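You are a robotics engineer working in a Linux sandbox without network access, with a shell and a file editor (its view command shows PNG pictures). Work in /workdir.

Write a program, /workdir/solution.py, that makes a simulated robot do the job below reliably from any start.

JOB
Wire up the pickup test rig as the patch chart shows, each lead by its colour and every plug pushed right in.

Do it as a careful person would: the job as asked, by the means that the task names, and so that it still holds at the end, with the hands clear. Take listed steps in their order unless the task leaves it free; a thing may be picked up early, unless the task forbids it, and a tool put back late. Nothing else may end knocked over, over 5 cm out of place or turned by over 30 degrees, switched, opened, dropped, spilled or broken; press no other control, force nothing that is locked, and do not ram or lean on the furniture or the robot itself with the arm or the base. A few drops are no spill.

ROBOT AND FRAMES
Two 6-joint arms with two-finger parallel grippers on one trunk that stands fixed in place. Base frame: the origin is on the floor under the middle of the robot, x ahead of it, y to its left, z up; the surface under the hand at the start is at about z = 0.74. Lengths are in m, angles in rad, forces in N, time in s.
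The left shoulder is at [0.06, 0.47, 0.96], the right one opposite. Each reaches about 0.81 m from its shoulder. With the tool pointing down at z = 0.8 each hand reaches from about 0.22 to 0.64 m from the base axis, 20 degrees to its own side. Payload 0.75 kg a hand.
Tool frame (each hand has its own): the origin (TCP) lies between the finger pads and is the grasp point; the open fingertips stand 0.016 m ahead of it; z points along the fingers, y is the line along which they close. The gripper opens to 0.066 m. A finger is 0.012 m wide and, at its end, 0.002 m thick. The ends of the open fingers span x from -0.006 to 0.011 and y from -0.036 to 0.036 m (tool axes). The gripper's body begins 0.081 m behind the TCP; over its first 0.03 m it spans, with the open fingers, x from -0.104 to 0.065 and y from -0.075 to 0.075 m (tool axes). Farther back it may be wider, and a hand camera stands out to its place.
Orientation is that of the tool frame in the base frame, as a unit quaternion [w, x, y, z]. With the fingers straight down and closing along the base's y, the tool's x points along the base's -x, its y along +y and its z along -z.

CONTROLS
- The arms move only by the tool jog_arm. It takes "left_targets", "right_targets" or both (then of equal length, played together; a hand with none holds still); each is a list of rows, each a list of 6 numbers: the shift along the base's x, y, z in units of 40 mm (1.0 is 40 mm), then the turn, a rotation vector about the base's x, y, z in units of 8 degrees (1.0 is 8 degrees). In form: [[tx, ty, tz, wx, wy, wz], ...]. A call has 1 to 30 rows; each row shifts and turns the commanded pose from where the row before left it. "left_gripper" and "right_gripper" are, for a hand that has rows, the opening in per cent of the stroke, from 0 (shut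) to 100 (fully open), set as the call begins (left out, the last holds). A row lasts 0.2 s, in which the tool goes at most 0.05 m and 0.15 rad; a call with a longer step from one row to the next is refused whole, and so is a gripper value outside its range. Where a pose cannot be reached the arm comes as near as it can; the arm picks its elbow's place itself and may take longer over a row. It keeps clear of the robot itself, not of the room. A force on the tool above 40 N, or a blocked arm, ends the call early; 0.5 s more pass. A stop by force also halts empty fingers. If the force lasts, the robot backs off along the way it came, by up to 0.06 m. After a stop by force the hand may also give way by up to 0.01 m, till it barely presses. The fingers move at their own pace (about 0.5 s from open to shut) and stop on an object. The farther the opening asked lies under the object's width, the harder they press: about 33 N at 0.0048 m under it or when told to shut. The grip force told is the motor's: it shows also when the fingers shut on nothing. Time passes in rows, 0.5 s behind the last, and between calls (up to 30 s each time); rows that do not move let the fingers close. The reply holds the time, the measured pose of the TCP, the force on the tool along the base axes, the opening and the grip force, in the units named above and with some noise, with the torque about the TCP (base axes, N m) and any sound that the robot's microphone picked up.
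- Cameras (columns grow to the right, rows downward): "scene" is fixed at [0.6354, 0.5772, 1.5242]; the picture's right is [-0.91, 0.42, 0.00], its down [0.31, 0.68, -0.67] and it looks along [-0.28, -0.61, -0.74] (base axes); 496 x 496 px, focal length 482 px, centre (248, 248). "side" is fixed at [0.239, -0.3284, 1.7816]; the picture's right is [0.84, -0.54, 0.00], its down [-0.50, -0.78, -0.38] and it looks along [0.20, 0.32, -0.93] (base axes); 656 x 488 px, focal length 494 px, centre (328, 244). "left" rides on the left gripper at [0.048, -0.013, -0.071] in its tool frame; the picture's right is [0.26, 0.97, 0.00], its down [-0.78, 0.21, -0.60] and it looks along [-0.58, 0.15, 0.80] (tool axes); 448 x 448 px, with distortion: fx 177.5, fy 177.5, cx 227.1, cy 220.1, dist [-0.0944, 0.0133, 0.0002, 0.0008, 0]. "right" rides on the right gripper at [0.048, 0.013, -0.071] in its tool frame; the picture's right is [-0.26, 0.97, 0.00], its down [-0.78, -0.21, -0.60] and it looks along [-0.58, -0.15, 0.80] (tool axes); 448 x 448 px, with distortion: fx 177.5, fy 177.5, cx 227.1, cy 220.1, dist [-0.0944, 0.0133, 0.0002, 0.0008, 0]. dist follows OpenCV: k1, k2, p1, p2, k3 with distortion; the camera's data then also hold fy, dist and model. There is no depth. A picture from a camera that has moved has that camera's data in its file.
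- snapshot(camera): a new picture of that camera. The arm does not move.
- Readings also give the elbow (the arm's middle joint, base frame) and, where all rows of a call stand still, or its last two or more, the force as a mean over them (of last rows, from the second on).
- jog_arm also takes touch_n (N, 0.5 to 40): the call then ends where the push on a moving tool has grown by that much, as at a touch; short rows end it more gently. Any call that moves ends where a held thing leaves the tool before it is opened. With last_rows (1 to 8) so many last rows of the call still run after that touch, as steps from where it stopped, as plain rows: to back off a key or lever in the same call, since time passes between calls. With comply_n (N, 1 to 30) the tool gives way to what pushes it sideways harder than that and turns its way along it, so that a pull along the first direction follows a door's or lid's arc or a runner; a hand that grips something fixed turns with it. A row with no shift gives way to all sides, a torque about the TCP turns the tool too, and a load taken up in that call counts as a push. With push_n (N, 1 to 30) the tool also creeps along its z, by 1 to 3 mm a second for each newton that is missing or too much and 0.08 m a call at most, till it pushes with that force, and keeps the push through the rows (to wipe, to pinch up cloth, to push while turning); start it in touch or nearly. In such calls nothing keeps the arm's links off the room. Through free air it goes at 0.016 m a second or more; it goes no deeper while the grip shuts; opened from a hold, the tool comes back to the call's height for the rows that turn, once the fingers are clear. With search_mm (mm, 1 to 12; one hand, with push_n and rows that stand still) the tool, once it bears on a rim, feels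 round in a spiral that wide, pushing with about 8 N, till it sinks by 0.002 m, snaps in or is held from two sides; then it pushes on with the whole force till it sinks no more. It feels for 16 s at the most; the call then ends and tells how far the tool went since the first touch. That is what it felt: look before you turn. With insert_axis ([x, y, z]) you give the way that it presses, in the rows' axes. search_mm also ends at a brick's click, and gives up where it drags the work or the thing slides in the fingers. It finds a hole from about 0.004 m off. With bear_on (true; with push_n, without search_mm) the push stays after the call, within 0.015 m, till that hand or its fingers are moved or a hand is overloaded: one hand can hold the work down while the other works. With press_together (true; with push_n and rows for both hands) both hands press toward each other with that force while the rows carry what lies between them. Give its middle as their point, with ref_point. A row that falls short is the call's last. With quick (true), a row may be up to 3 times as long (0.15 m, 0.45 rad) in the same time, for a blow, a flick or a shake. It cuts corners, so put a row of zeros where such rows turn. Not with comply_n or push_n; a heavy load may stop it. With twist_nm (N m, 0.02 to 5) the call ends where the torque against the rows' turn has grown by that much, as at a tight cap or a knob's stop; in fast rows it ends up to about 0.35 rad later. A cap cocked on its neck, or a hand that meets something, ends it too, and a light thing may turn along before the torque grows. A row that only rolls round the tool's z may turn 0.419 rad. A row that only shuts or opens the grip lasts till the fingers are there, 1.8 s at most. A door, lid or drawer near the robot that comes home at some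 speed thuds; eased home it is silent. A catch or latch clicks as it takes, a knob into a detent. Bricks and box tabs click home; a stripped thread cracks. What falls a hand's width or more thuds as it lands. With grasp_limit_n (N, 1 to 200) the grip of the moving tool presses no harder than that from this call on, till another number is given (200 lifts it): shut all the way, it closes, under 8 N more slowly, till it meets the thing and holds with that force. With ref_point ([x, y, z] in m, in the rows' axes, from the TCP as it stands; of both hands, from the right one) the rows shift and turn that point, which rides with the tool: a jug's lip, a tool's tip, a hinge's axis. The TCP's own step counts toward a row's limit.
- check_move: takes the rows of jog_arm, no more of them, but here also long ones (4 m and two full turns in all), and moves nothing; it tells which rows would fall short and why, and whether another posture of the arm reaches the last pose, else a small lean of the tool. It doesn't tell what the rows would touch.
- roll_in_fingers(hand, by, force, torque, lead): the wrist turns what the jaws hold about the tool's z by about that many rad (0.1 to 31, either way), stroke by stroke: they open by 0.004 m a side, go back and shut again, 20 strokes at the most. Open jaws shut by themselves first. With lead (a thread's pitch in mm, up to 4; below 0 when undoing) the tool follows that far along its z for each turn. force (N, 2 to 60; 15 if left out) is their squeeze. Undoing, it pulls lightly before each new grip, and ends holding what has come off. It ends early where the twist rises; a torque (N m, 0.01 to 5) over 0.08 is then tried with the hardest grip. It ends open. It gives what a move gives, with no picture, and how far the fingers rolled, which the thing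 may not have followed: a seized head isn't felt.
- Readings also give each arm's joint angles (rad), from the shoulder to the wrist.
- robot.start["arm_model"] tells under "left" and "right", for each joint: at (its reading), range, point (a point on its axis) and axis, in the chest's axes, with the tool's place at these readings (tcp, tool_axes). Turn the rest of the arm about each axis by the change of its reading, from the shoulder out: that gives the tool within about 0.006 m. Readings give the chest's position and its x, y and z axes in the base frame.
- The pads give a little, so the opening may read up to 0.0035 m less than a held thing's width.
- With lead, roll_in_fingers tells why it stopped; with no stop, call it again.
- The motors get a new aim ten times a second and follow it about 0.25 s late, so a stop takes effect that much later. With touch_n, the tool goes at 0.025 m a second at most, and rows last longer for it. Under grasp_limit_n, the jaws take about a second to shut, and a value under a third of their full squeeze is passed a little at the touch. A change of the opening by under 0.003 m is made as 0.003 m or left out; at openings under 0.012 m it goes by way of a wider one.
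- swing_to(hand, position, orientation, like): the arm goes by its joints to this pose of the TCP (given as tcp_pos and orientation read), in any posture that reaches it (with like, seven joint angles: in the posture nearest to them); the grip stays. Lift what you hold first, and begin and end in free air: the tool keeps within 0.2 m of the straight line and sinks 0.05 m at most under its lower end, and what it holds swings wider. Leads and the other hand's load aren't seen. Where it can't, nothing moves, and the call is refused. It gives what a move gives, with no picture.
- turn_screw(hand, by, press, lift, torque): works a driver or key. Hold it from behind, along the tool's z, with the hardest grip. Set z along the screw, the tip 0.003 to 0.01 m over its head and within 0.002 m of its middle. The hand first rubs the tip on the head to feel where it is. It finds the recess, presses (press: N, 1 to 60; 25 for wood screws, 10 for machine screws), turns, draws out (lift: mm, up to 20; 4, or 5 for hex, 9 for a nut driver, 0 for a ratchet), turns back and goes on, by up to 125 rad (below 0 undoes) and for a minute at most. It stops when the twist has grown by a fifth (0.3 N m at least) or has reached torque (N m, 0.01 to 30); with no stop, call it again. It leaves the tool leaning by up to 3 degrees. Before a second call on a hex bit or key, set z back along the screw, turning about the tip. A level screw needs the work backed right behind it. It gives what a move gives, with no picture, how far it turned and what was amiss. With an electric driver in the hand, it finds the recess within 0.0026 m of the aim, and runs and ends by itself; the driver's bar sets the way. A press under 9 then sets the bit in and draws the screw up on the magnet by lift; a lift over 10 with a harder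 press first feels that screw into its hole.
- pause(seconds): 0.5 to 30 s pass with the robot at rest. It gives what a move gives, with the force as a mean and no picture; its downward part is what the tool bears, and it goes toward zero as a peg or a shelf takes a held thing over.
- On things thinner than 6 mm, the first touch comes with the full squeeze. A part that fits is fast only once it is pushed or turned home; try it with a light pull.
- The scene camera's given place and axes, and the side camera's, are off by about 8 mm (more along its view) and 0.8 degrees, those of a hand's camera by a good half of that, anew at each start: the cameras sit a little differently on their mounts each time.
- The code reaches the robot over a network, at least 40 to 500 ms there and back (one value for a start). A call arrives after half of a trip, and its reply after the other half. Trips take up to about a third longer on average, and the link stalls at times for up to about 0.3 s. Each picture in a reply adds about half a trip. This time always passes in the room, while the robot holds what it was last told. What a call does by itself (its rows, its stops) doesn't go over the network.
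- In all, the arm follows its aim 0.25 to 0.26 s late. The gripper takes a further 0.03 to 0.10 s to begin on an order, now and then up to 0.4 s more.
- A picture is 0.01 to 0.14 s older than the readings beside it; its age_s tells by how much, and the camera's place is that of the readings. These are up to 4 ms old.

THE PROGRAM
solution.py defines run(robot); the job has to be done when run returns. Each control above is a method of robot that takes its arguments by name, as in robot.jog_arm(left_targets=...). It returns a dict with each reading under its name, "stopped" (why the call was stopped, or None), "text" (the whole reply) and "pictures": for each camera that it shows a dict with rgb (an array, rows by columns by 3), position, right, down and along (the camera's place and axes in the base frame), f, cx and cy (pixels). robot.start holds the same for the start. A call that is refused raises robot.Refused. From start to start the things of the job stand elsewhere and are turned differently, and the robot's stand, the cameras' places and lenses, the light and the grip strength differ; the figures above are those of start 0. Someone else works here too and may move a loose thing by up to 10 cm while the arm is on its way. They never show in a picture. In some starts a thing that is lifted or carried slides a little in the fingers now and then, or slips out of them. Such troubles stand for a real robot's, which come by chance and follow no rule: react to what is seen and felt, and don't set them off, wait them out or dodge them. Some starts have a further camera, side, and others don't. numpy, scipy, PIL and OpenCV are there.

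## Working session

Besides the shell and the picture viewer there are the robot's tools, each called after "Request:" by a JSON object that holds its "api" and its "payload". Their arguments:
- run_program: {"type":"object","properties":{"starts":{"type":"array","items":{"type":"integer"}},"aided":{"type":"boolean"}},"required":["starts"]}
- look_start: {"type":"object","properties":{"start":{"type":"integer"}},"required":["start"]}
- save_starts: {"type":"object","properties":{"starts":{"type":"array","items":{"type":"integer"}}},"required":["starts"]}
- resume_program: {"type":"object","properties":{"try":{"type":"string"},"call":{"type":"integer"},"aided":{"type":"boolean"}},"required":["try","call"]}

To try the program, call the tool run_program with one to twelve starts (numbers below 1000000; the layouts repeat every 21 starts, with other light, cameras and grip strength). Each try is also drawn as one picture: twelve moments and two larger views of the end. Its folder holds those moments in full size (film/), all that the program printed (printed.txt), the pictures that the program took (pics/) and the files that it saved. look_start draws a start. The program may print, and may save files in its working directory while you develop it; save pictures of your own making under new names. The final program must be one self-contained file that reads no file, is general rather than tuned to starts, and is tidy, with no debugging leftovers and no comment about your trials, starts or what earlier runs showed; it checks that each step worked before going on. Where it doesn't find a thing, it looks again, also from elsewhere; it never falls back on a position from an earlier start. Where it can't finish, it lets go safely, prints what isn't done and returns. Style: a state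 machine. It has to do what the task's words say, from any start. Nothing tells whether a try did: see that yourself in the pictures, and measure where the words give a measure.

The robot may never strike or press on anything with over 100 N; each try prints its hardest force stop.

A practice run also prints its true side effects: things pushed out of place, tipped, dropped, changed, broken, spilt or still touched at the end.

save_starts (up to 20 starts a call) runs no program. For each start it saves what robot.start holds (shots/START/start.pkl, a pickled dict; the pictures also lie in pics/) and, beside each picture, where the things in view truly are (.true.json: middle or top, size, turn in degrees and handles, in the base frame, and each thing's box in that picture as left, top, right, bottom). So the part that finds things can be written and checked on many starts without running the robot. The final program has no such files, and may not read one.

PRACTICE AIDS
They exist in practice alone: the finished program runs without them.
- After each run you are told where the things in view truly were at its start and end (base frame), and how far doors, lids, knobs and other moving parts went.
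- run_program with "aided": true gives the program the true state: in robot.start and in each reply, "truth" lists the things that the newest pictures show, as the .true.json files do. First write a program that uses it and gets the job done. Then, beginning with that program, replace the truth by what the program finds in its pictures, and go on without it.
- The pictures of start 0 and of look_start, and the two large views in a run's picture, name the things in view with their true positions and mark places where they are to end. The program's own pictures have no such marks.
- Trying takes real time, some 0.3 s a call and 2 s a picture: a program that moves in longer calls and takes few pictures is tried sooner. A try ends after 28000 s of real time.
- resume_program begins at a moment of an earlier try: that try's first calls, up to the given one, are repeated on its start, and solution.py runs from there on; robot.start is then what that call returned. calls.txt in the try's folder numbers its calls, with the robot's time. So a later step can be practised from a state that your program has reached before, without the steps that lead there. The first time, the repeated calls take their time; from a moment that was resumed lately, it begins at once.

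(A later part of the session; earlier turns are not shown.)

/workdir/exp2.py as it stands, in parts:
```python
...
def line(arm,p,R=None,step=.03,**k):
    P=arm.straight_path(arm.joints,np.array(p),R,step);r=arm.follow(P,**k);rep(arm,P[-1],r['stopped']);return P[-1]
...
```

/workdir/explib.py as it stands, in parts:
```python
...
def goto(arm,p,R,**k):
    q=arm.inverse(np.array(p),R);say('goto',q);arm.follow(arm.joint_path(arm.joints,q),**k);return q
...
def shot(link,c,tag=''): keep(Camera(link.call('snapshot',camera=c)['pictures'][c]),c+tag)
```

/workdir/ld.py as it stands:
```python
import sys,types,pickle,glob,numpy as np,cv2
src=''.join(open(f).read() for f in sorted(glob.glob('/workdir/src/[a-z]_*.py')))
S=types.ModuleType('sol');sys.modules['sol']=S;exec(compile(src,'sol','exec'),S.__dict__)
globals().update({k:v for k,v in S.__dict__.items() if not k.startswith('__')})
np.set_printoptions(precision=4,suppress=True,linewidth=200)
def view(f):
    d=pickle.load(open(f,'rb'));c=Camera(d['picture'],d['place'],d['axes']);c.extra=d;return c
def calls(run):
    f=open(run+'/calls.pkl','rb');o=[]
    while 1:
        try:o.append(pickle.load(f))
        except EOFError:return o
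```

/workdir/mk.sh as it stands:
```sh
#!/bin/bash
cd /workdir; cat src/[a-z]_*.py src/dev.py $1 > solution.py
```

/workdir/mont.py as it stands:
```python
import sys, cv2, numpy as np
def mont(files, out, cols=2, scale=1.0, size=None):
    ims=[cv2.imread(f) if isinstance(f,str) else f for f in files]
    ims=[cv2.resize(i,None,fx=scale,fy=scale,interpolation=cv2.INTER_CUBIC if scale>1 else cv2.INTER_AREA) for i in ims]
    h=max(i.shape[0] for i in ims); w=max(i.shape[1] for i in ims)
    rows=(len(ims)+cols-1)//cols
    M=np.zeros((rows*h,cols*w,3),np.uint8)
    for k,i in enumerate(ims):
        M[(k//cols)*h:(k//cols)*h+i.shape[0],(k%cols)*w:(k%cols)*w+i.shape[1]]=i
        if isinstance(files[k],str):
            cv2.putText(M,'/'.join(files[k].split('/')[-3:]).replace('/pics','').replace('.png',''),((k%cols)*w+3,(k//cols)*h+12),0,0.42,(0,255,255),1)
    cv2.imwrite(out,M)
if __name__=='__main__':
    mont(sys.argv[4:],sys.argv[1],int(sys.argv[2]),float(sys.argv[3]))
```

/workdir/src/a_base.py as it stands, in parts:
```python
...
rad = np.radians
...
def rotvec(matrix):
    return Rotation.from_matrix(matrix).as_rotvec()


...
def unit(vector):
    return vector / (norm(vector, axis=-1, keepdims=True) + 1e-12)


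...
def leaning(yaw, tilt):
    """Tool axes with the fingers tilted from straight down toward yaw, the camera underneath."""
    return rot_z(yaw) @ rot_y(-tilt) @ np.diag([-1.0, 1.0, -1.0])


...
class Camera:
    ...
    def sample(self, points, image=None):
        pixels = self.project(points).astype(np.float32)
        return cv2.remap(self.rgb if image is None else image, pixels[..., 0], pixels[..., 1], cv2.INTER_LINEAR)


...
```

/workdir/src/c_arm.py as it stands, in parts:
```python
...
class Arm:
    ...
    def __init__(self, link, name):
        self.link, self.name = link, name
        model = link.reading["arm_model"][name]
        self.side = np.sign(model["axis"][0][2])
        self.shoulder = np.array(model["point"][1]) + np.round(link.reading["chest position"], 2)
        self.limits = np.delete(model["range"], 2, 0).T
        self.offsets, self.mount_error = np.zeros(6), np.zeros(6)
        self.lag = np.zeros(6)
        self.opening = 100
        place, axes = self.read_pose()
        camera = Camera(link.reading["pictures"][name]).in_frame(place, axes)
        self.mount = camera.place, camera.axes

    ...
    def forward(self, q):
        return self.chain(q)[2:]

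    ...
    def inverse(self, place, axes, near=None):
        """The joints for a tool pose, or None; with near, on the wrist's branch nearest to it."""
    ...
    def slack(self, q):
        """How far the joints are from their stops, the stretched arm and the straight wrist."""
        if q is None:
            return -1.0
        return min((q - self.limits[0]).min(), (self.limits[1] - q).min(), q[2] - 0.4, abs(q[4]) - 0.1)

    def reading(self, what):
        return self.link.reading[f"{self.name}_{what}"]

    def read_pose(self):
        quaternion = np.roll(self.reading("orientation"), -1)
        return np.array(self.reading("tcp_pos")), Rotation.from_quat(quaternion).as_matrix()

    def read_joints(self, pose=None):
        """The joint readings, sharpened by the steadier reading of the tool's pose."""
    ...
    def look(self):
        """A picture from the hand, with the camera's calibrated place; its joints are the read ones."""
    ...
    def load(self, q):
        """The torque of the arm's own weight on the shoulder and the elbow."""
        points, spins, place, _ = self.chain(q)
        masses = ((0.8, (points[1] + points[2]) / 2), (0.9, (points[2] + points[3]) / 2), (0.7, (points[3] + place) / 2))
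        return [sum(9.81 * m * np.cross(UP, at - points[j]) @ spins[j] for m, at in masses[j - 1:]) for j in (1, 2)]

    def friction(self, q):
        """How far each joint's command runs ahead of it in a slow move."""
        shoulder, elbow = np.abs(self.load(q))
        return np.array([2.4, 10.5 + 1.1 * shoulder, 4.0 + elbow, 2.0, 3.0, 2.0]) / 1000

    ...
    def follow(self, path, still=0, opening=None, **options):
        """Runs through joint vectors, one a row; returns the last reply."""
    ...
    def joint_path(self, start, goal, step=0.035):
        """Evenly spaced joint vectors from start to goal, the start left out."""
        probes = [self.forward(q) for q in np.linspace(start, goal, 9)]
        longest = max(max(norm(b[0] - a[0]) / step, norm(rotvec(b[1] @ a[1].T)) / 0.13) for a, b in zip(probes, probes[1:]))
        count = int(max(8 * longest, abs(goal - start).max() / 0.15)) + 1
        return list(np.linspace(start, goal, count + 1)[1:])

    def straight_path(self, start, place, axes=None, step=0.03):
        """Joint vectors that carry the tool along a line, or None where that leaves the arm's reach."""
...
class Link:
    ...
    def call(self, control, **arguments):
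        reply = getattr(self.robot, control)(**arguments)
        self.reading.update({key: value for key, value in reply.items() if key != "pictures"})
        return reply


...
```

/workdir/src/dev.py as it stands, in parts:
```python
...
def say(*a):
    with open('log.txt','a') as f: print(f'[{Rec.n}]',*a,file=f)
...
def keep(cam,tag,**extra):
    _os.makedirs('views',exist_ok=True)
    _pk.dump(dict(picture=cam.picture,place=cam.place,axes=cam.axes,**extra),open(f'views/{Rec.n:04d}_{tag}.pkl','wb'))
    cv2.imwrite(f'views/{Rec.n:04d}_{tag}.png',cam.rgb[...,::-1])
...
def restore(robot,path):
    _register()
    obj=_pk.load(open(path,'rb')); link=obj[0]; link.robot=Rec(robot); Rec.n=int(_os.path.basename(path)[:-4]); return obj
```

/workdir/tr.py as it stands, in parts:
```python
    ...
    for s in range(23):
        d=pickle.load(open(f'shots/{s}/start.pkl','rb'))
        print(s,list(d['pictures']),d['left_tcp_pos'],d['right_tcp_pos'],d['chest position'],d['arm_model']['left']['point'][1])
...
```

```bash
cd /workdir; cat $(ls -d runs/* | tail -1)/log.txt
```

```text
[71] centre  -0.0  -0.5  -0.6   3.0  -3.1   0.0 [2.77, 5.97, -3.22] [0.0024 0.0194 0.0073 0.002  0.003  0.002 ]
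[72] 0 1 q-c   0.3  -1.1   0.2   3.1  -3.1   0.1 | dp  -0.3   0.0   0.0 | edge   0.7 [2.26, 4.75, -2.58]
[73] 0 2 q-c   3.4  -1.3   0.7   3.1  -2.8   2.0 | dp  -1.6   0.8   0.0 | edge  -1.4 [1.16, 3.67, -2.29]
[74] 0 3 q-c   4.2  -1.8   1.2   3.0  -3.1   1.9 | dp  -0.5   0.3   0.1 | edge  -1.2 [0.61, 2.8, -2.01]
[75] 0 4 q-c   4.1  -2.0   1.4   3.0  -2.9   1.9 | dp   0.0  -0.1   0.1 | edge  -0.1 [0.77, 3.09, -2.15]
[76] 0 5 q-c   3.0  -2.5   0.9   9.1  -3.2  -6.9 | dp   0.3  -0.3   0.1 | edge   2.0 [-1.23, -1.47, -1.23]
[77] 0 6 q-c   3.4  -2.7   0.6   7.0  -2.9  -3.1 | dp   0.1   0.3   0.3 | edge   2.6 [0.15, 3.22, -0.74]
[78] 0 6 q-c   4.3  -3.2   1.7  -3.8  -3.1   6.1 | dp  -0.2   0.3   0.6 | edge   1.7 [2.19, 6.42, -2.39]
[79] 0 6 q-c   4.2  -3.5   1.8   0.2  -2.9   4.1 | dp  -0.1  -0.2  -0.1 | edge   1.8 [-0.43, 1.25, -1.76]
[80] 0 -1 q-c   2.4  -3.3   0.9  -0.0  -3.2   3.9 | dp   1.1  -0.2   0.2 | edge  -3.4 [0.45, 2.16, -1.59]
[81] 0 -2 q-c   1.9  -3.6   1.4  -0.0  -4.8   3.9 | dp   0.0  -0.1   0.1 | edge  -3.9 [1.07, 2.59, -1.47]
[82] 0 -3 q-c   0.6  -3.8   2.0   0.2  -4.8   2.0 | dp   0.5  -0.7  -0.1 | edge  -3.6 [1.81, 2.99, -1.26]
[83] 0 -4 q-c   0.6  -4.2   2.1   3.2  -4.9   2.0 | dp  -0.1   0.0   0.0 | edge  -4.6 [-0.68, -1.16, -1.37]
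[84] 0 -5 q-c   3.5  -4.5   1.4  -7.1  -0.8  10.9 | dp  -0.4   0.8   1.0 | edge  -8.5 [0.89, -0.36, -1.04]
[85] 0 -6 q-c   1.5  -4.7   2.1  -8.8  -0.6  11.0 | dp   1.0  -1.0   0.0 | edge  -7.5 [0.97, 0.84, -1.45]
[86] 0 -6 q-c   1.9  -4.7   1.9 -10.8  -0.7  13.0 | dp  -0.1   0.3   0.2 | edge  -7.9 [1.09, 0.92, -0.34]
[87] 0 -6 q-c   1.7  -5.0   1.9  -8.9  -0.6   8.9 | dp   0.0  -0.1   0.1 | edge  -7.7 [1.22, 1.03, -1.28]
[88] 1 14 q-c   2.5  -5.1   3.1  -3.8  -3.1   9.2 | dp  -1.0   0.4  -0.7 | edge  19.1 [2.85, 5.71, -1.88]
[89] 1 16 q-c   2.5  -4.9   3.2   1.9  -3.0  -1.2 | dp  -0.3  -0.2  -0.5 | edge  20.9 [0.17, 0.88, -1.14]
[90] 1 18 q-c   2.3  -5.0   3.7  -3.8  -2.8   6.0 | dp   0.3  -0.2   0.2 | edge  23.0 [-0.57, -2.42, -0.94]
[91] 1 20 q-c   2.1  -5.1   3.5   9.1  -4.8  -6.9 | dp  -0.7   0.1  -0.6 | edge  25.1 [-0.53, 0.32, -0.89]
[92] 1 22 q-c   1.7  -3.1   3.8  -6.9  -6.8  11.0 | dp   0.7   0.3  -0.4 | edge  25.1 [0.72, 2.23, -0.94]
[93] 1 24 q-c   2.2  -0.7   4.4  -9.0  -5.1   9.1 | dp  -0.2  -0.4  -1.6 | edge  24.7 [2.02, 3.33, -2.37]
[94] 1 24 q-c   1.9   0.0   4.9  -5.1  -5.1   8.9 | dp  -0.1  -0.4  -0.9 | edge  24.0 [0.71, 1.9, -1.69]
[95] 1 24 q-c   1.8   0.2   4.9  -7.2  -3.0  10.8 | dp   0.4  -0.4   0.0 | edge  23.8 [-0.13, -1.32, -1.21]
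[96] 1 -14 q-c   1.7   0.2   3.8  -8.8  -6.7  11.0 | dp  -0.2   0.8   0.6 | edge -14.2 [1.55, 3.89, -2.22]
[97] 1 -16 q-c   2.0  -0.7   3.8  -2.0  -5.0   5.9 | dp  -0.2  -0.1   0.0 | edge -15.3 [1.6, 3.48, -2.68]
[98] 1 -18 q-c   1.8  -1.2   3.6   3.0  -5.0   3.9 | dp  -0.1  -0.1   0.1 | edge -16.8 [-0.39, -0.71, -2.04]
[99] 1 -20 q-c   2.3  -2.0   1.5  -9.0  -0.9  10.9 | dp   1.0   0.3   2.1 | edge -18.0 [1.68, 1.97, -2.1]
[100] 1 -22 q-c   2.5  -2.9   1.6  -2.0  -1.1   5.9 | dp  -0.4   0.1   0.0 | edge -19.1 [1.21, 1.16, -1.76]
[101] 1 -24 q-c   2.5  -3.6   1.6   0.1  -2.9   9.0 | dp  -0.3   0.3   0.4 | edge -20.4 [0.17, -0.82, -1.25]
[102] 1 -24 q-c   2.4  -3.8   0.4  -3.8  -3.0   7.1 | dp   0.4   0.4   0.8 | edge -20.2 [1.17, 1.75, -1.11]
[103] 1 -24 q-c   2.7  -4.4  -0.0 -12.1  -3.3  13.9 | dp   0.4   0.6   1.0 | edge -19.6 [2.52, 6.46, -2.21]
[104] 2 5 q-c   2.6  -4.9   5.1   3.1  -3.2   2.0 | dp  -1.4  -1.7  -2.5 | edge  -0.1 [0.07, -0.82, -1.73]
[105] 2 7 q-c   3.3  -4.9   7.1   3.0  -2.9   0.0 | dp  -0.5  -0.4  -0.8 | edge  -0.1 [-0.15, -2.04, -1.45]
[106] 2 9 q-c   3.4  -5.1   7.3   8.9  -2.7  -5.1 | dp  -0.4  -0.2  -0.3 | edge   1.7 [-2.18, -5.2, -1.5]
[107] 2 11 q-c   3.4  -5.6   6.5  15.9  -0.9 -12.0 | dp   0.0  -0.1   0.2 | edge   4.5 [-2.57, -5.15, -1.35]
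[108] 2 13 q-c   3.6  -5.6   8.3   2.0  -0.6   3.9 | dp   0.3  -0.3   0.2 | edge   4.7 [-2.6, -6.35, -0.39]
[109] 2 15 q-c   2.9  -5.6   8.3  -3.9  -5.0   7.0 | dp   0.1   0.7   0.4 | edge   6.7 [-1.9, -4.62, -0.63]
[110] 2 15 q-c   3.0  -6.3  10.1  -3.8  -3.5  11.1 | dp   0.0  -0.5  -0.4 | edge   4.9 [-2.53, -4.44, 0.02]
[111] 2 15 q-c   1.1  -6.3  10.7   3.2  -4.7  -2.9 | dp   0.5  -0.9  -0.6 | edge   4.3 [-3.16, -4.98, -0.79]
[112] 2 -5 q-c   1.2  -6.2   2.0   9.2  -4.5  -7.0 | dp   0.8   2.1   2.9 | edge  -7.0 [-0.7, -0.83, -0.28]
[113] 2 -7 q-c   1.0  -6.8   1.7   3.0  -4.5   1.9 | dp   0.5   0.2   0.9 | edge  -8.7 [0.18, -0.35, -1.34]
[114] 2 -9 q-c   1.5  -6.5   1.3  -3.9  -2.9   4.1 | dp   0.3   0.2   0.3 | edge -10.3 [1.03, 3.0, -1.12]
[115] 2 -11 q-c   1.7  -6.6   0.9  -4.1  -3.1   3.9 | dp   0.0   0.3   0.3 | edge -11.9 [1.74, 4.01, -1.63]
[116] 2 -13 q-c   3.2  -7.3  -0.1  -4.2   0.2   6.9 | dp  -0.3   0.2   0.8 | edge -12.9 [0.41, -0.46, -0.84]
[117] 2 -15 q-c   3.2  -7.1  -2.5   7.0  -3.1   0.1 | dp  -0.5   1.0   0.1 | edge -12.5 [1.51, 4.02, -1.67]
[118] 2 -15 q-c   3.1  -7.1  -3.8 -14.1  -0.7  17.9 | dp   1.4   0.3   1.9 | edge -11.2 [1.79, 2.99, 0.05]
[119] 2 -15 q-c   3.6  -7.2  -6.8  -3.9  -0.8   9.0 | dp  -0.4   0.7   0.5 | edge  -8.2 [1.12, 3.55, -0.15]
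[120] 4 2 q-c   3.5  -7.0  -5.7  -3.9  -0.8   9.1 | dp  -0.1  -0.3  -0.5 | edge   2.8 [1.44, 3.33, -0.87]
[121] 4 4 q-c   2.8  -7.2  -2.1  -1.9  -3.2   9.0 | dp  -0.5  -0.7  -1.4 | edge   7.2 [0.22, 1.49, -0.89]
[122] 4 6 q-c   3.2  -6.9  -1.8 -10.8  -1.3  14.1 | dp   0.3  -0.1   0.2 | edge   7.3 [2.24, 4.25, -0.57]
[123] 4 8 q-c   3.2  -7.3  -0.7  -1.9  -1.7   7.1 | dp  -0.5  -0.3  -0.7 | edge   9.7 [0.22, -0.21, -1.16]
[124] 4 10 q-c   2.6  -7.3  -0.1  -0.0  -1.2   6.0 | dp   0.2  -0.6  -0.3 | edge  11.2 [0.21, -0.16, -0.79]
[125] 4 12 q-c   2.4  -7.3   0.0   3.0  -1.2   1.9 | dp  -0.1  -0.2  -0.3 | edge  13.2 [0.37, 0.27, -1.21]
[126] 4 12 q-c   2.9  -7.8   3.2 -11.9  -1.4  16.0 | dp   0.1  -0.1   0.0 | edge  13.4 [2.18, 4.63, -0.45]
[127] 4 -2 q-c   2.7  -7.9   3.9 -11.9  -3.1  15.9 | dp  -0.2  -0.1  -0.2 | edge   1.1 [2.01, 3.95, -1.28]
[128] 4 -4 q-c   3.1  -7.8   4.0 -12.0  -2.7  16.0 | dp  -0.1   0.0  -0.1 | edge  -1.3 [-0.65, -0.65, -0.37]
[129] 4 -6 q-c   3.3  -7.9   3.8  -8.9  -2.7  13.0 | dp  -0.2   0.1   0.0 | edge  -3.3 [0.16, -0.07, 0.21]
[130] 4 -8 q-c   2.7  -8.1   3.6   3.2  -8.2   0.0 | dp  -0.9   0.6  -0.5 | edge   0.2 [-0.47, -0.46, -1.02]
[131] 4 -10 q-c   2.5  -8.4   3.6   5.3  -3.0  -0.9 | dp   0.5  -1.0   0.0 | edge  -7.0 [-0.87, -2.53, -0.59]
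[132] 4 -12 q-c   2.9  -7.9   1.9  -8.8  -5.2  11.0 | dp   0.5   1.2   1.2 | edge  -6.8 [0.67, 1.01, 0.05]
[133] 4 -12 q-c   2.7  -8.3   2.0   0.1  -9.9   3.9 | dp  -0.8   0.5  -0.2 | edge  -2.1 [-0.89, -1.07, -0.64]
```

```bash
cd /workdir && cat > exp4.py <<'E'
def run(robot):
    link,L,R,cal,T,t,s=restore(robot,'/workdir/runs/011_start0/ck/69.pkl')
    p,A=R.pose
    R.follow(R.straight_path(R.joints,p+[0,0,.03],A,.01),still=2)
    qc=R.read_joints()+R.lag
    def send(qs,**k):
        nonlocal qc
        rows=[]
        for q in qs:
            p0,r0=R.forward(qc);p1,r1=R.forward(q);qc=q
            rows.append(list(np.r_[(p1-p0)/.04,rotvec(r1@r0.T)/rad(8)]))
        return link.call('jog_arm',right_targets=rows,**k)
    f=lambda v,m='%5.1f':' '.join(m%x for x in np.array(v)*1e3)
    c=R.read_joints();send([c,c,c]);say('centre',f(R.read_joints()-c),R.reading('mean force'),R.friction(c))
    for k in ({},dict(comply_n=30),dict(touch_n=30),dict(quick=True),dict(twist_nm=5)):
        say(k)
        for a in [8]*7:
            q0=R.read_joints();p0=R.read_pose()[0]
            e=np.zeros(6);e[1]=a/1e3
            t0=link.reading['clock']
            r=send([c+e,c],**k)
            q=R.read_joints();say('q-c',f(q-c),'| dp',f(R.read_pose()[0]-p0),R.reading('force'),round(r['clock']-t0,1),r['stopped'])
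        say([l for l in r['text'].split('\n') if not l.startswith(('left','right','chest','clock'))])
E
./mk.sh exp4.py
```

```text
(no output)
```

Request:
{"api": "resume_program", "payload": {"try": "runs/011_start0", "call": 69}}

```text
start 0: the program ran to its end; ended at 176 s after 37 calls; force stops 0; side effects: white patch a is still touched; picture: runs/018_start0/film.png
truly, at the start (base frame, m): red patch lead middle [0.343, 0.244, 0.743]; red plug middle [0.291, 0.176, 0.746], turned 67.0 degrees; red plug middle [0.328, 0.16, 0.746], turned 66.0 degrees; white patch lead middle [0.425, -0.431, 0.743]; white plug middle [0.394, -0.352, 0.746], turned 98.0 degrees; white plug middle [0.433, -0.346, 0.746], turned 98.0 degrees; blue patch lead middle [0.405, 0.277, 0.743]; blue plug middle [0.372, 0.197, 0.746], turned 82.0 degrees; blue plug middle [0.412, 0.191, 0.746], turned 81.0 degrees; green patch lead middle [0.535, -0.442, 0.743]; green plug middle [0.503, -0.363, 0.746], turned 98.0 degrees; green plug middle [0.543, -0.356, 0.746], turned 99.0 degrees; yellow patch lead middle [0.567, 0.285, 0.743]; yellow plug middle [0.56, 0.2, 0.746], turned 99.0 degrees; yellow plug middle [0.6, 0.206, 0.746], turned 98.0 degrees; purple patch lead middle [0.674, -0.419, 0.743]
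truly, at the end (base frame, m): red patch lead middle [0.343, 0.244, 0.743]; red plug middle [0.291, 0.176, 0.746], turned 67.0 degrees; red plug middle [0.328, 0.16, 0.746], turned 66.0 degrees; white patch lead middle [0.401, 0.095, 0.844]; white plug middle [0.432, 0.054, 0.84], turned -150.0 degrees; white plug middle [0.363, 0.035, 0.757], turned -174.0 degrees; blue patch lead middle [0.405, 0.277, 0.743]; blue plug middle [0.372, 0.197, 0.746], turned 82.0 degrees; blue plug middle [0.412, 0.191, 0.746], turned 81.0 degrees; green patch lead middle [0.535, -0.442, 0.743]; green plug middle [0.503, -0.363, 0.746], turned 98.0 degrees; green plug middle [0.543, -0.356, 0.746], turned 99.0 degrees; yellow patch lead middle [0.567, 0.285, 0.743]; yellow plug middle [0.56, 0.2, 0.746], turned 99.0 degrees; yellow plug middle [0.6, 0.206, 0.746], turned 98.0 degrees; purple patch lead middle [0.674, -0.419, 0.743]
```

```bash
cd /workdir; cat $(ls -d runs/* | tail -1)/log.txt
```

```text
[71] centre  -0.0  -0.5  -0.6   3.0  -3.1   0.0 [2.77, 5.97, -3.22] [0.0024 0.0194 0.0073 0.002  0.003  0.002 ]
[71] {}
[72] q-c   0.2  -0.4  -0.1   4.9  -5.1  -1.1 | dp  -0.5   0.2  -0.3 [1.8, 1.9, -2.1] 1.2 None
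[73] q-c   0.3  -0.9   1.7   5.0  -5.1  -0.1 | dp  -0.3  -0.4  -0.5 [0.5, 0.5, -2.4] 1.2 None
[74] q-c   0.5  -1.0   1.8   2.1  -5.1   2.0 | dp   0.0   0.1   0.2 [1.1, 2.2, -2.7] 1.2 None
[75] q-c   0.6  -1.2   2.0   2.0  -5.0   3.8 | dp  -0.1   0.0   0.1 [1.5, 3.5, -2.8] 1.1 None
[76] q-c   0.7  -1.2   2.1   3.2  -4.9  -0.0 | dp  -0.1  -0.1  -0.1 [0.9, 2.6, -2.4] 1.2 None
[77] q-c   0.8  -1.4   1.8   5.0  -3.0  -3.1 | dp   0.1  -0.2   0.1 [0.7, -1.0, -0.5] 1.2 None
[78] q-c   0.7  -1.6   1.9   3.2  -2.9  -3.0 | dp   0.1   0.0   0.2 [0.9, 0.9, -1.6] 1.2 None
[78] []
[78] {'comply_n': 30}
[79] q-c   0.8  -1.7   1.8   5.1  -3.0  -5.1 | dp  -0.1   0.0   0.0 [0.1, -0.3, -1.2] 1.2 None
[80] q-c   1.8  -2.3   1.6   3.0  -2.7  -1.1 | dp  -0.3   0.4   0.6 [-0.5, -1.2, -1.0] 1.4 None
[81] q-c   1.9  -2.5   1.5   3.0  -2.6  -1.1 | dp   0.0   0.1   0.2 [0.1, -0.3, -1.7] 1.2 None
[82] q-c   1.8  -3.1   1.9   3.0  -2.7  -1.1 | dp   0.0   0.0   0.1 [-0.8, 0.5, -1.5] 1.2 None
[83] q-c   1.8  -3.1   1.9   3.2  -2.7  -3.0 | dp   0.0   0.0   0.0 [0.1, -1.0, -1.7] 1.2 None
[84] q-c   2.2  -3.2   1.6   3.2  -1.0  -3.0 | dp   0.0   0.0   0.2 [0.9, 0.7, -0.8] 1.2 None
[85] q-c   2.3  -3.4   1.5   5.2  -1.0  -5.0 | dp  -0.1   0.0   0.0 [-0.5, 0.3, -2.0] 1.2 None
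[85] []
[85] {'touch_n': 30}
[86] q-c   1.8  -3.4   1.1   5.0  -1.0  -5.0 | dp   0.4   0.0   0.2 [-0.1, 0.4, -1.6] 1.2 None
[87] q-c   1.9  -3.5   1.2   5.1  -1.0  -5.0 | dp  -0.1   0.0   0.0 [0.1, -1.2, -1.6] 1.4 None
[88] q-c   1.8  -3.6   1.2  -0.1  -1.0   5.9 | dp   0.3   0.1   0.4 [0.4, 0.1, -1.6] 1.1 None
[89] q-c   2.0  -3.7   1.0   1.9  -1.1   3.9 | dp  -0.2   0.1   0.0 [-0.1, 0.6, -1.8] 1.2 None
[90] q-c   2.1  -3.7   1.5   3.1  -0.9   1.9 | dp  -0.2  -0.2  -0.2 [0.3, -1.5, -1.2] 1.2 None
[91] q-c   1.8  -3.9   1.6   5.1  -2.7   0.0 | dp  -0.1   0.1   0.0 [-1.5, -3.0, -1.9] 1.4 None
[92] q-c   1.9  -4.0   1.3   3.0  -2.8   2.0 | dp   0.1   0.2   0.3 [0.9, 0.4, -1.6] 1.2 None
[92] []
[92] {'quick': True}
[93] q-c   1.8  -3.8   1.4   3.2  -2.8   0.1 | dp   0.0  -0.1  -0.2 [0.2, -0.2, -1.6] 1.2 None
[94] q-c   1.8  -4.0   1.5   3.0  -2.8  -0.0 | dp   0.0   0.0   0.1 [-1.1, -1.1, -1.3] 1.2 None
[95] q-c   1.9  -4.1   1.4  -1.8  -2.8   7.1 | dp   0.2   0.2   0.4 [0.9, 2.1, -1.8] 1.4 None
[96] q-c   1.9  -4.2   1.7   0.1  -2.8   4.0 | dp  -0.1  -0.1  -0.2 [2.1, 2.8, -2.7] 1.2 None
[97] q-c   1.9  -4.3   1.9   0.0  -2.7   5.9 | dp   0.0  -0.1   0.0 [1.5, 2.8, -1.8] 1.2 None
[98] q-c   1.9  -4.3   2.2  -1.9  -2.6   6.9 | dp   0.0  -0.1   0.0 [2.0, 3.5, -2.5] 1.3 None
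[99] q-c   1.9  -4.8   3.3  -2.0  -2.9   5.9 | dp  -0.1  -0.1  -0.1 [1.9, 4.4, -2.0] 1.2 None
[99] []
[99] {'twist_nm': 5}
[100] q-c   1.9  -4.9   3.5   3.1  -2.9   0.0 | dp  -0.3  -0.2  -0.3 [-0.7, -2.4, -1.1] 1.2 None
[101] q-c   2.0  -5.0   3.1   0.1  -2.9   4.1 | dp   0.2   0.3   0.4 [-0.4, -1.1, 0.2] 1.2 None
[102] q-c   1.9  -5.1   3.0   5.0  -3.0  -1.0 | dp  -0.2  -0.1  -0.2 [-0.9, -2.4, -0.6] 1.2 None
[103] q-c   2.0  -4.7   1.9   2.2  -2.8   2.1 | dp   0.2   0.2   0.3 [0.5, -1.2, -1.5] 1.2 None
[104] q-c   1.9  -5.4   2.9  -3.9  -2.9   7.1 | dp   0.3   0.0   0.5 [0.8, 2.2, -0.8] 1.2 None
[105] q-c   1.7  -5.5   3.0   1.9  -2.8   3.9 | dp  -0.2  -0.2  -0.3 [-1.1, -2.8, -0.6] 1.2 None
[106] q-c   1.9  -5.5   2.8   2.9  -2.9   2.0 | dp  -0.1   0.1   0.0 [-0.8, -0.7, -1.4] 1.2 None
[106] []
```

```bash
cd /workdir && cat > exp4.py <<'E'
def run(robot):
    link,L,R,cal,T=restore(robot,'/workdir/runs/008_start0/ck/35.pkl')
    goto(L,[.3,.3,1.05],leaning(rad(-40),rad(30)))
    def aim(arm,at,frm):
        d=unit(np.array(at)-frm);yaw=np.arctan2(d[1],d[0]);tilt=np.arccos(-d[2])
        # camera axis is 36 deg toward -x of the tool; aim the target 25 deg off the tool's z
        A=leaning(yaw,tilt-rad(12));return frm-A@arm.mount[0],A
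    A0=leaning(rad(0),rad(0))
    for k,(yaw,tilt,op) in enumerate(((0,0,100),(90,0,100),(180,0,45),(45,0,0),(-90,0,0),(0,50,20))):
        A=leaning(rad(yaw),rad(tilt));p=np.array([.36,-.12,.9])
        q=R.inverse(p,A)
        if R.slack(q)<0: say('skip');continue
        R.follow(R.joint_path(R.joints,q),opening=op,still=2)
        if k==0:
            pl,Al=aim(L,[.36,-.12,.98],np.array([.36,.16,1.02]));goto(L,pl,Al,still=2)
        keep(L.look(),'g',pose=R.pose,q=R.joints,width=R.reading('gripper_width'))
        shot(link,'side');shot(link,'scene')
E
cat explib.py exp4.py > e.py; ./mk.sh e.py
```

```text
(no output)
```

Request:
{"api": "resume_program", "payload": {"try": "runs/008_start0", "call": 35}}

```text
start 0: the program ran to its end; ended at 119 s after 26 calls; force stops 0; side effects: none; picture: runs/019_start0/film.png
truly, at the start (base frame, m): red patch lead middle [0.343, 0.244, 0.743]; red plug middle [0.291, 0.176, 0.746], turned 67.0 degrees; red plug middle [0.328, 0.16, 0.746], turned 66.0 degrees; white patch lead middle [0.425, -0.431, 0.743]; white plug middle [0.394, -0.352, 0.746], turned 98.0 degrees; white plug middle [0.433, -0.346, 0.746], turned 98.0 degrees; blue patch lead middle [0.405, 0.277, 0.743]; blue plug middle [0.372, 0.197, 0.746], turned 82.0 degrees; blue plug middle [0.412, 0.191, 0.746], turned 81.0 degrees; green patch lead middle [0.535, -0.442, 0.743]; green plug middle [0.503, -0.363, 0.746], turned 98.0 degrees; green plug middle [0.543, -0.356, 0.746], turned 99.0 degrees; yellow patch lead middle [0.567, 0.285, 0.743]; yellow plug middle [0.56, 0.2, 0.746], turned 99.0 degrees; yellow plug middle [0.6, 0.206, 0.746], turned 98.0 degrees; purple patch lead middle [0.674, -0.419, 0.743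]
truly, at the end (base frame, m): red patch lead middle [0.343, 0.244, 0.743]; red plug middle [0.291, 0.176, 0.746], turned 67.0 degrees; red plug middle [0.328, 0.16, 0.746], turned 66.0 degrees; white patch lead middle [0.425, -0.431, 0.743]; white plug middle [0.394, -0.352, 0.746], turned 98.0 degrees; white plug middle [0.433, -0.346, 0.746], turned 98.0 degrees; blue patch lead middle [0.405, 0.277, 0.743]; blue plug middle [0.372, 0.197, 0.746], turned 82.0 degrees; blue plug middle [0.412, 0.191, 0.746], turned 81.0 degrees; green patch lead middle [0.535, -0.442, 0.743]; green plug middle [0.503, -0.363, 0.746], turned 98.0 degrees; green plug middle [0.543, -0.356, 0.746], turned 99.0 degrees; yellow patch lead middle [0.567, 0.285, 0.743]; yellow plug middle [0.56, 0.2, 0.746], turned 99.0 degrees; yellow plug middle [0.6, 0.206, 0.746], turned 98.0 degrees; purple patch lead middle [0.674, -0.419, 0.743]
```

```bash
cd /workdir; D=$(ls -d runs/* | tail -1); cat $D/log.txt; python3 mont.py v/a.png 3 1.4 $D/views/*_g.png
```

```text
[35] goto [ 0.5744 -0.5438  2.1968  0.0749  0.9697 -0.1497]
[37] goto [ 0.58    0.1641  1.8808  1.4803  0.9085 -1.9079]
```

View /workdir/v/a.png

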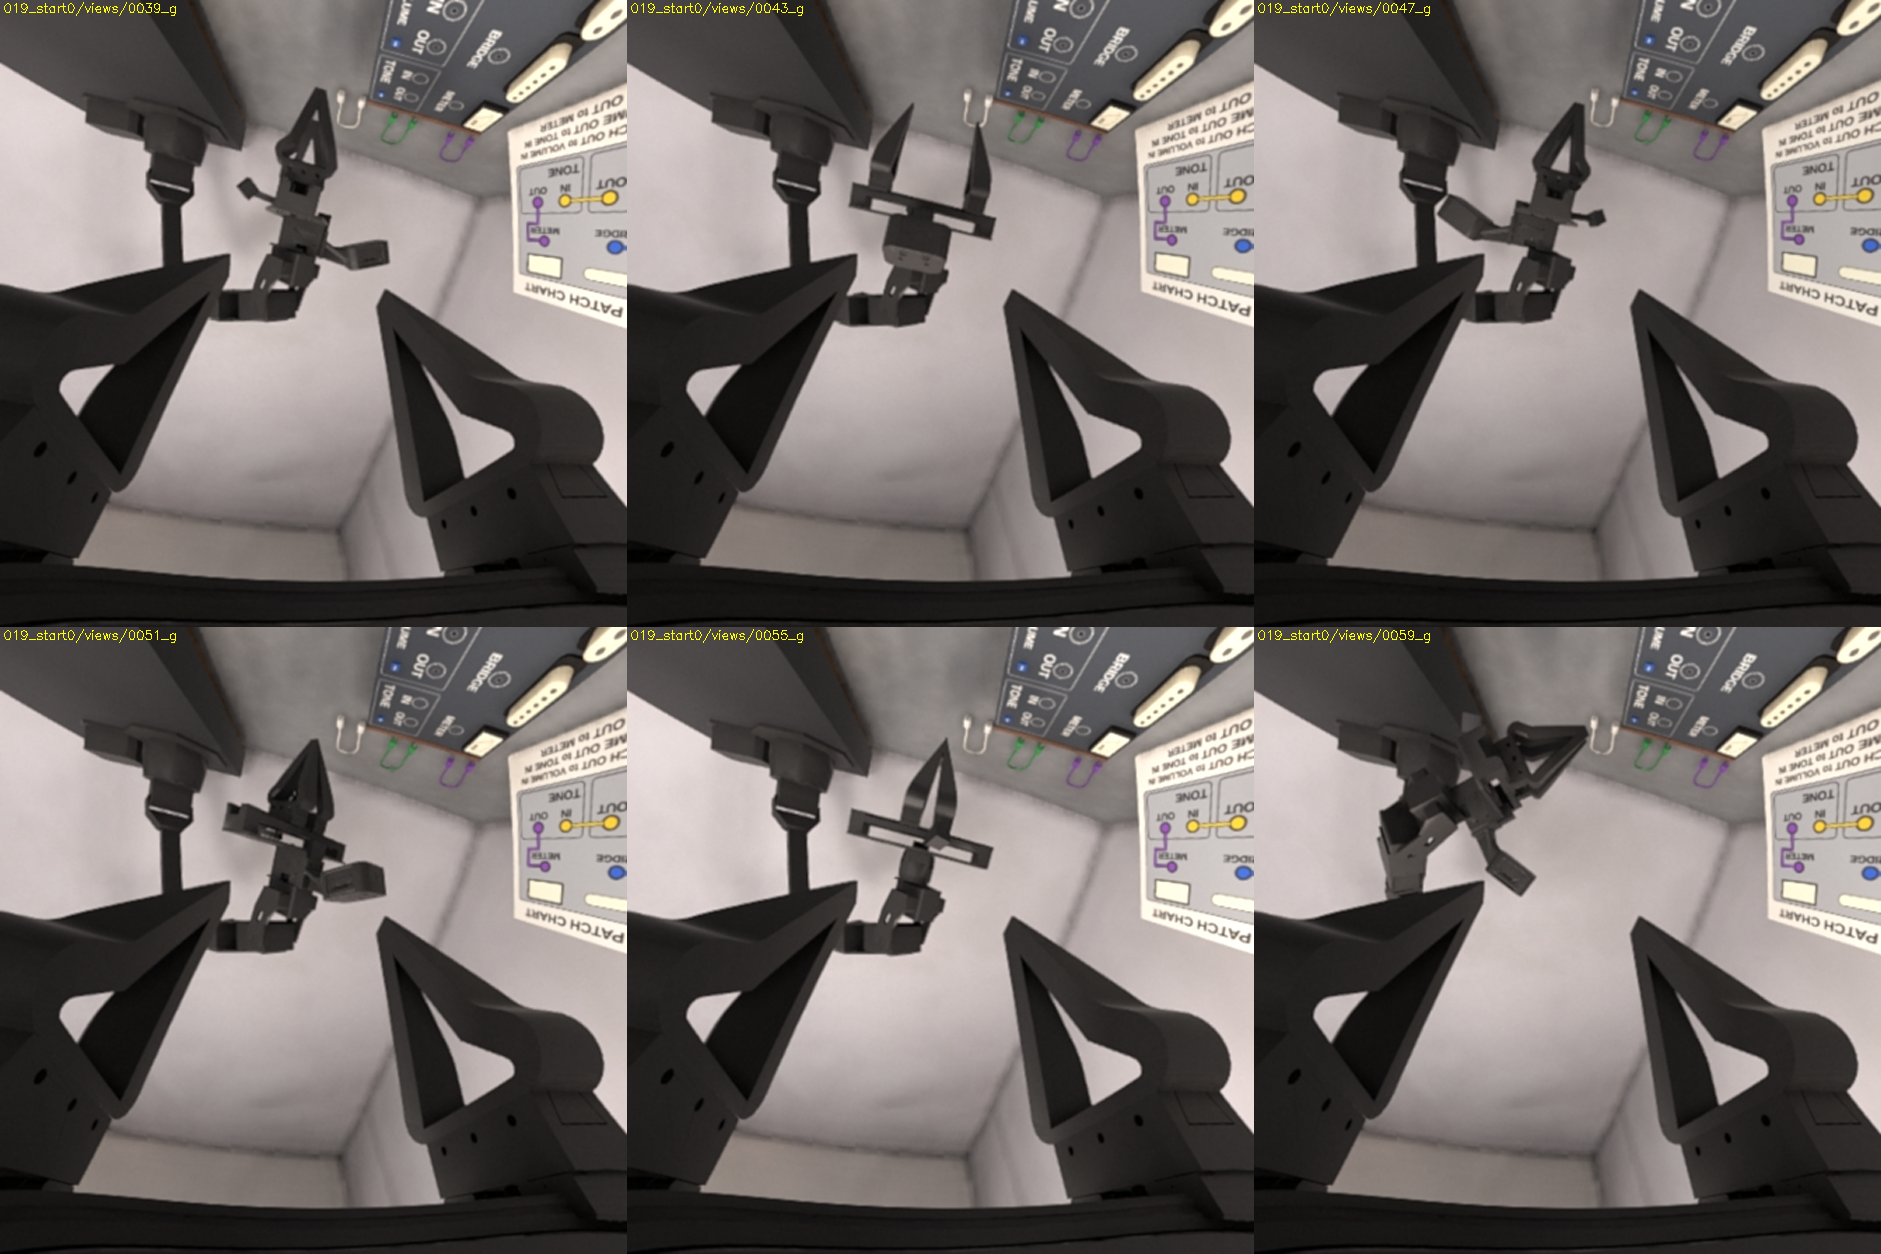

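```bash
cd /workdir; cat > t5.py <<'E'
from ld import *
ims=[]
for n,ax in ((39,0),(47,0),(43,1),(55,1)):
    c=view(f'runs/019_start0/views/00{n}_g.pkl');p,A=c.extra['pose']
    u,z=np.meshgrid(np.arange(-.14,.14,.0006),np.arange(-.3,.04,.0006))
    P=np.zeros(u.shape+(3,));P[...,ax]=u;P[...,2]=z
    im=c.sample(p+P@A.T);im=(255*(im/255.)**.55).astype(np.uint8)[...,::-1].copy()
    for k in range(-14,15,2):
        x=int((k/100+.14)/.0006);cv2.line(im,(x,0),(x,600),(0,200,255) if k==0 else (200,120,0),1);cv2.putText(im,str(k),(x,10),0,.35,(0,0,255))
    for k in range(-30,4,2):
        y=int((k/100+.3)/.0006);cv2.line(im,(0,y),(600,y),(0,200,255) if k==0 else (200,120,0),1);cv2.putText(im,str(k),(0,y),0,.35,(0,0,255))
    ims.append(im)
cv2.imwrite('v/a.png',np.hstack(ims))
E
python3 t5.py
```

```text
(no output)
```

View /workdir/v/a.png

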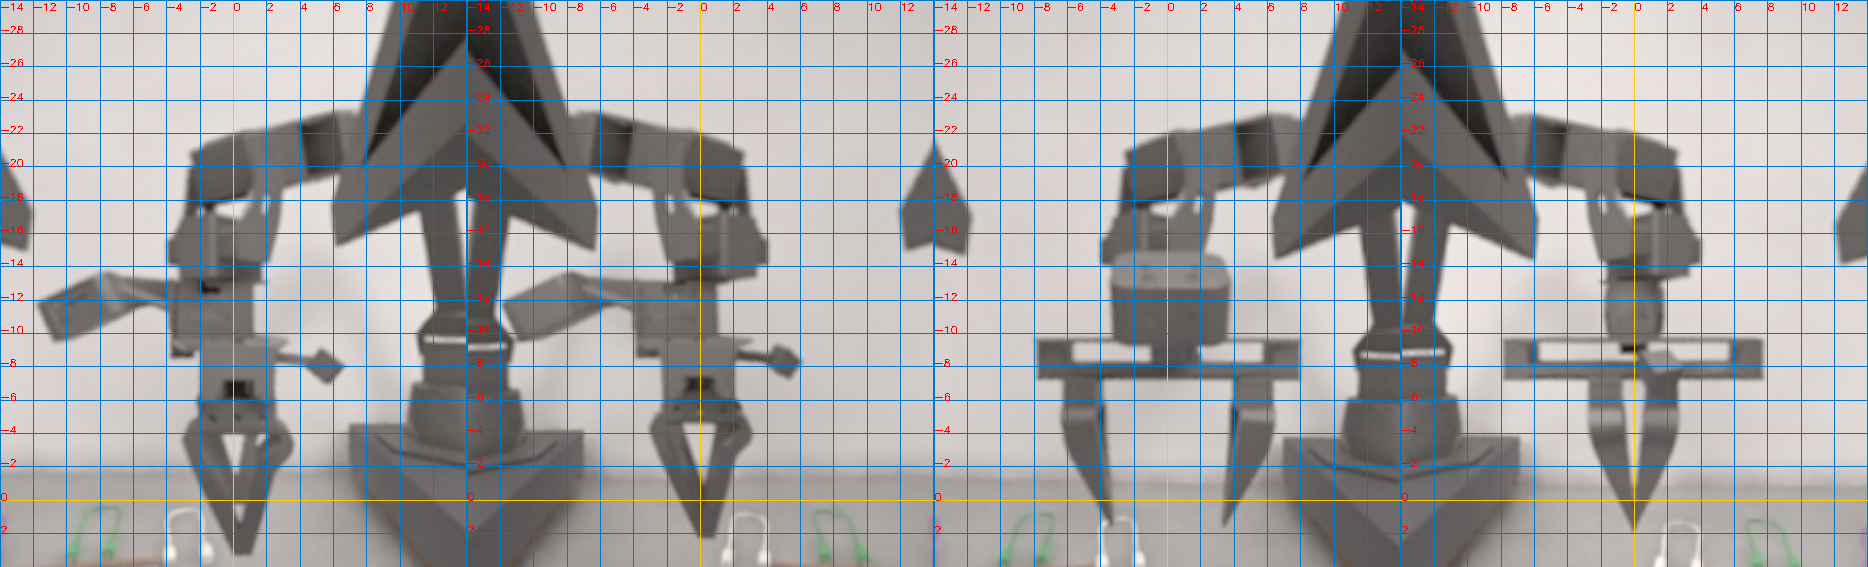

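```bash
cd /workdir; cat > t6.py <<'E'
from ld import *
import json
rows=[]
for s in range(0,40,2):
    d=pickle.load(open(f'shots/{s}/start.pkl','rb'))
    for c in ('left','right'):
        im=d['pictures'][c]['rgb'][60:260,:,::-1].copy();cv2.putText(im,f'{s}{c[0]}',(3,14),0,.5,(0,255,255));rows.append(im)
cv2.imwrite('v/a.png',np.vstack([np.hstack(rows[i:i+4]) for i in range(0,32,4)]))
E
python3 t6.py
```

```text
(no output)
```

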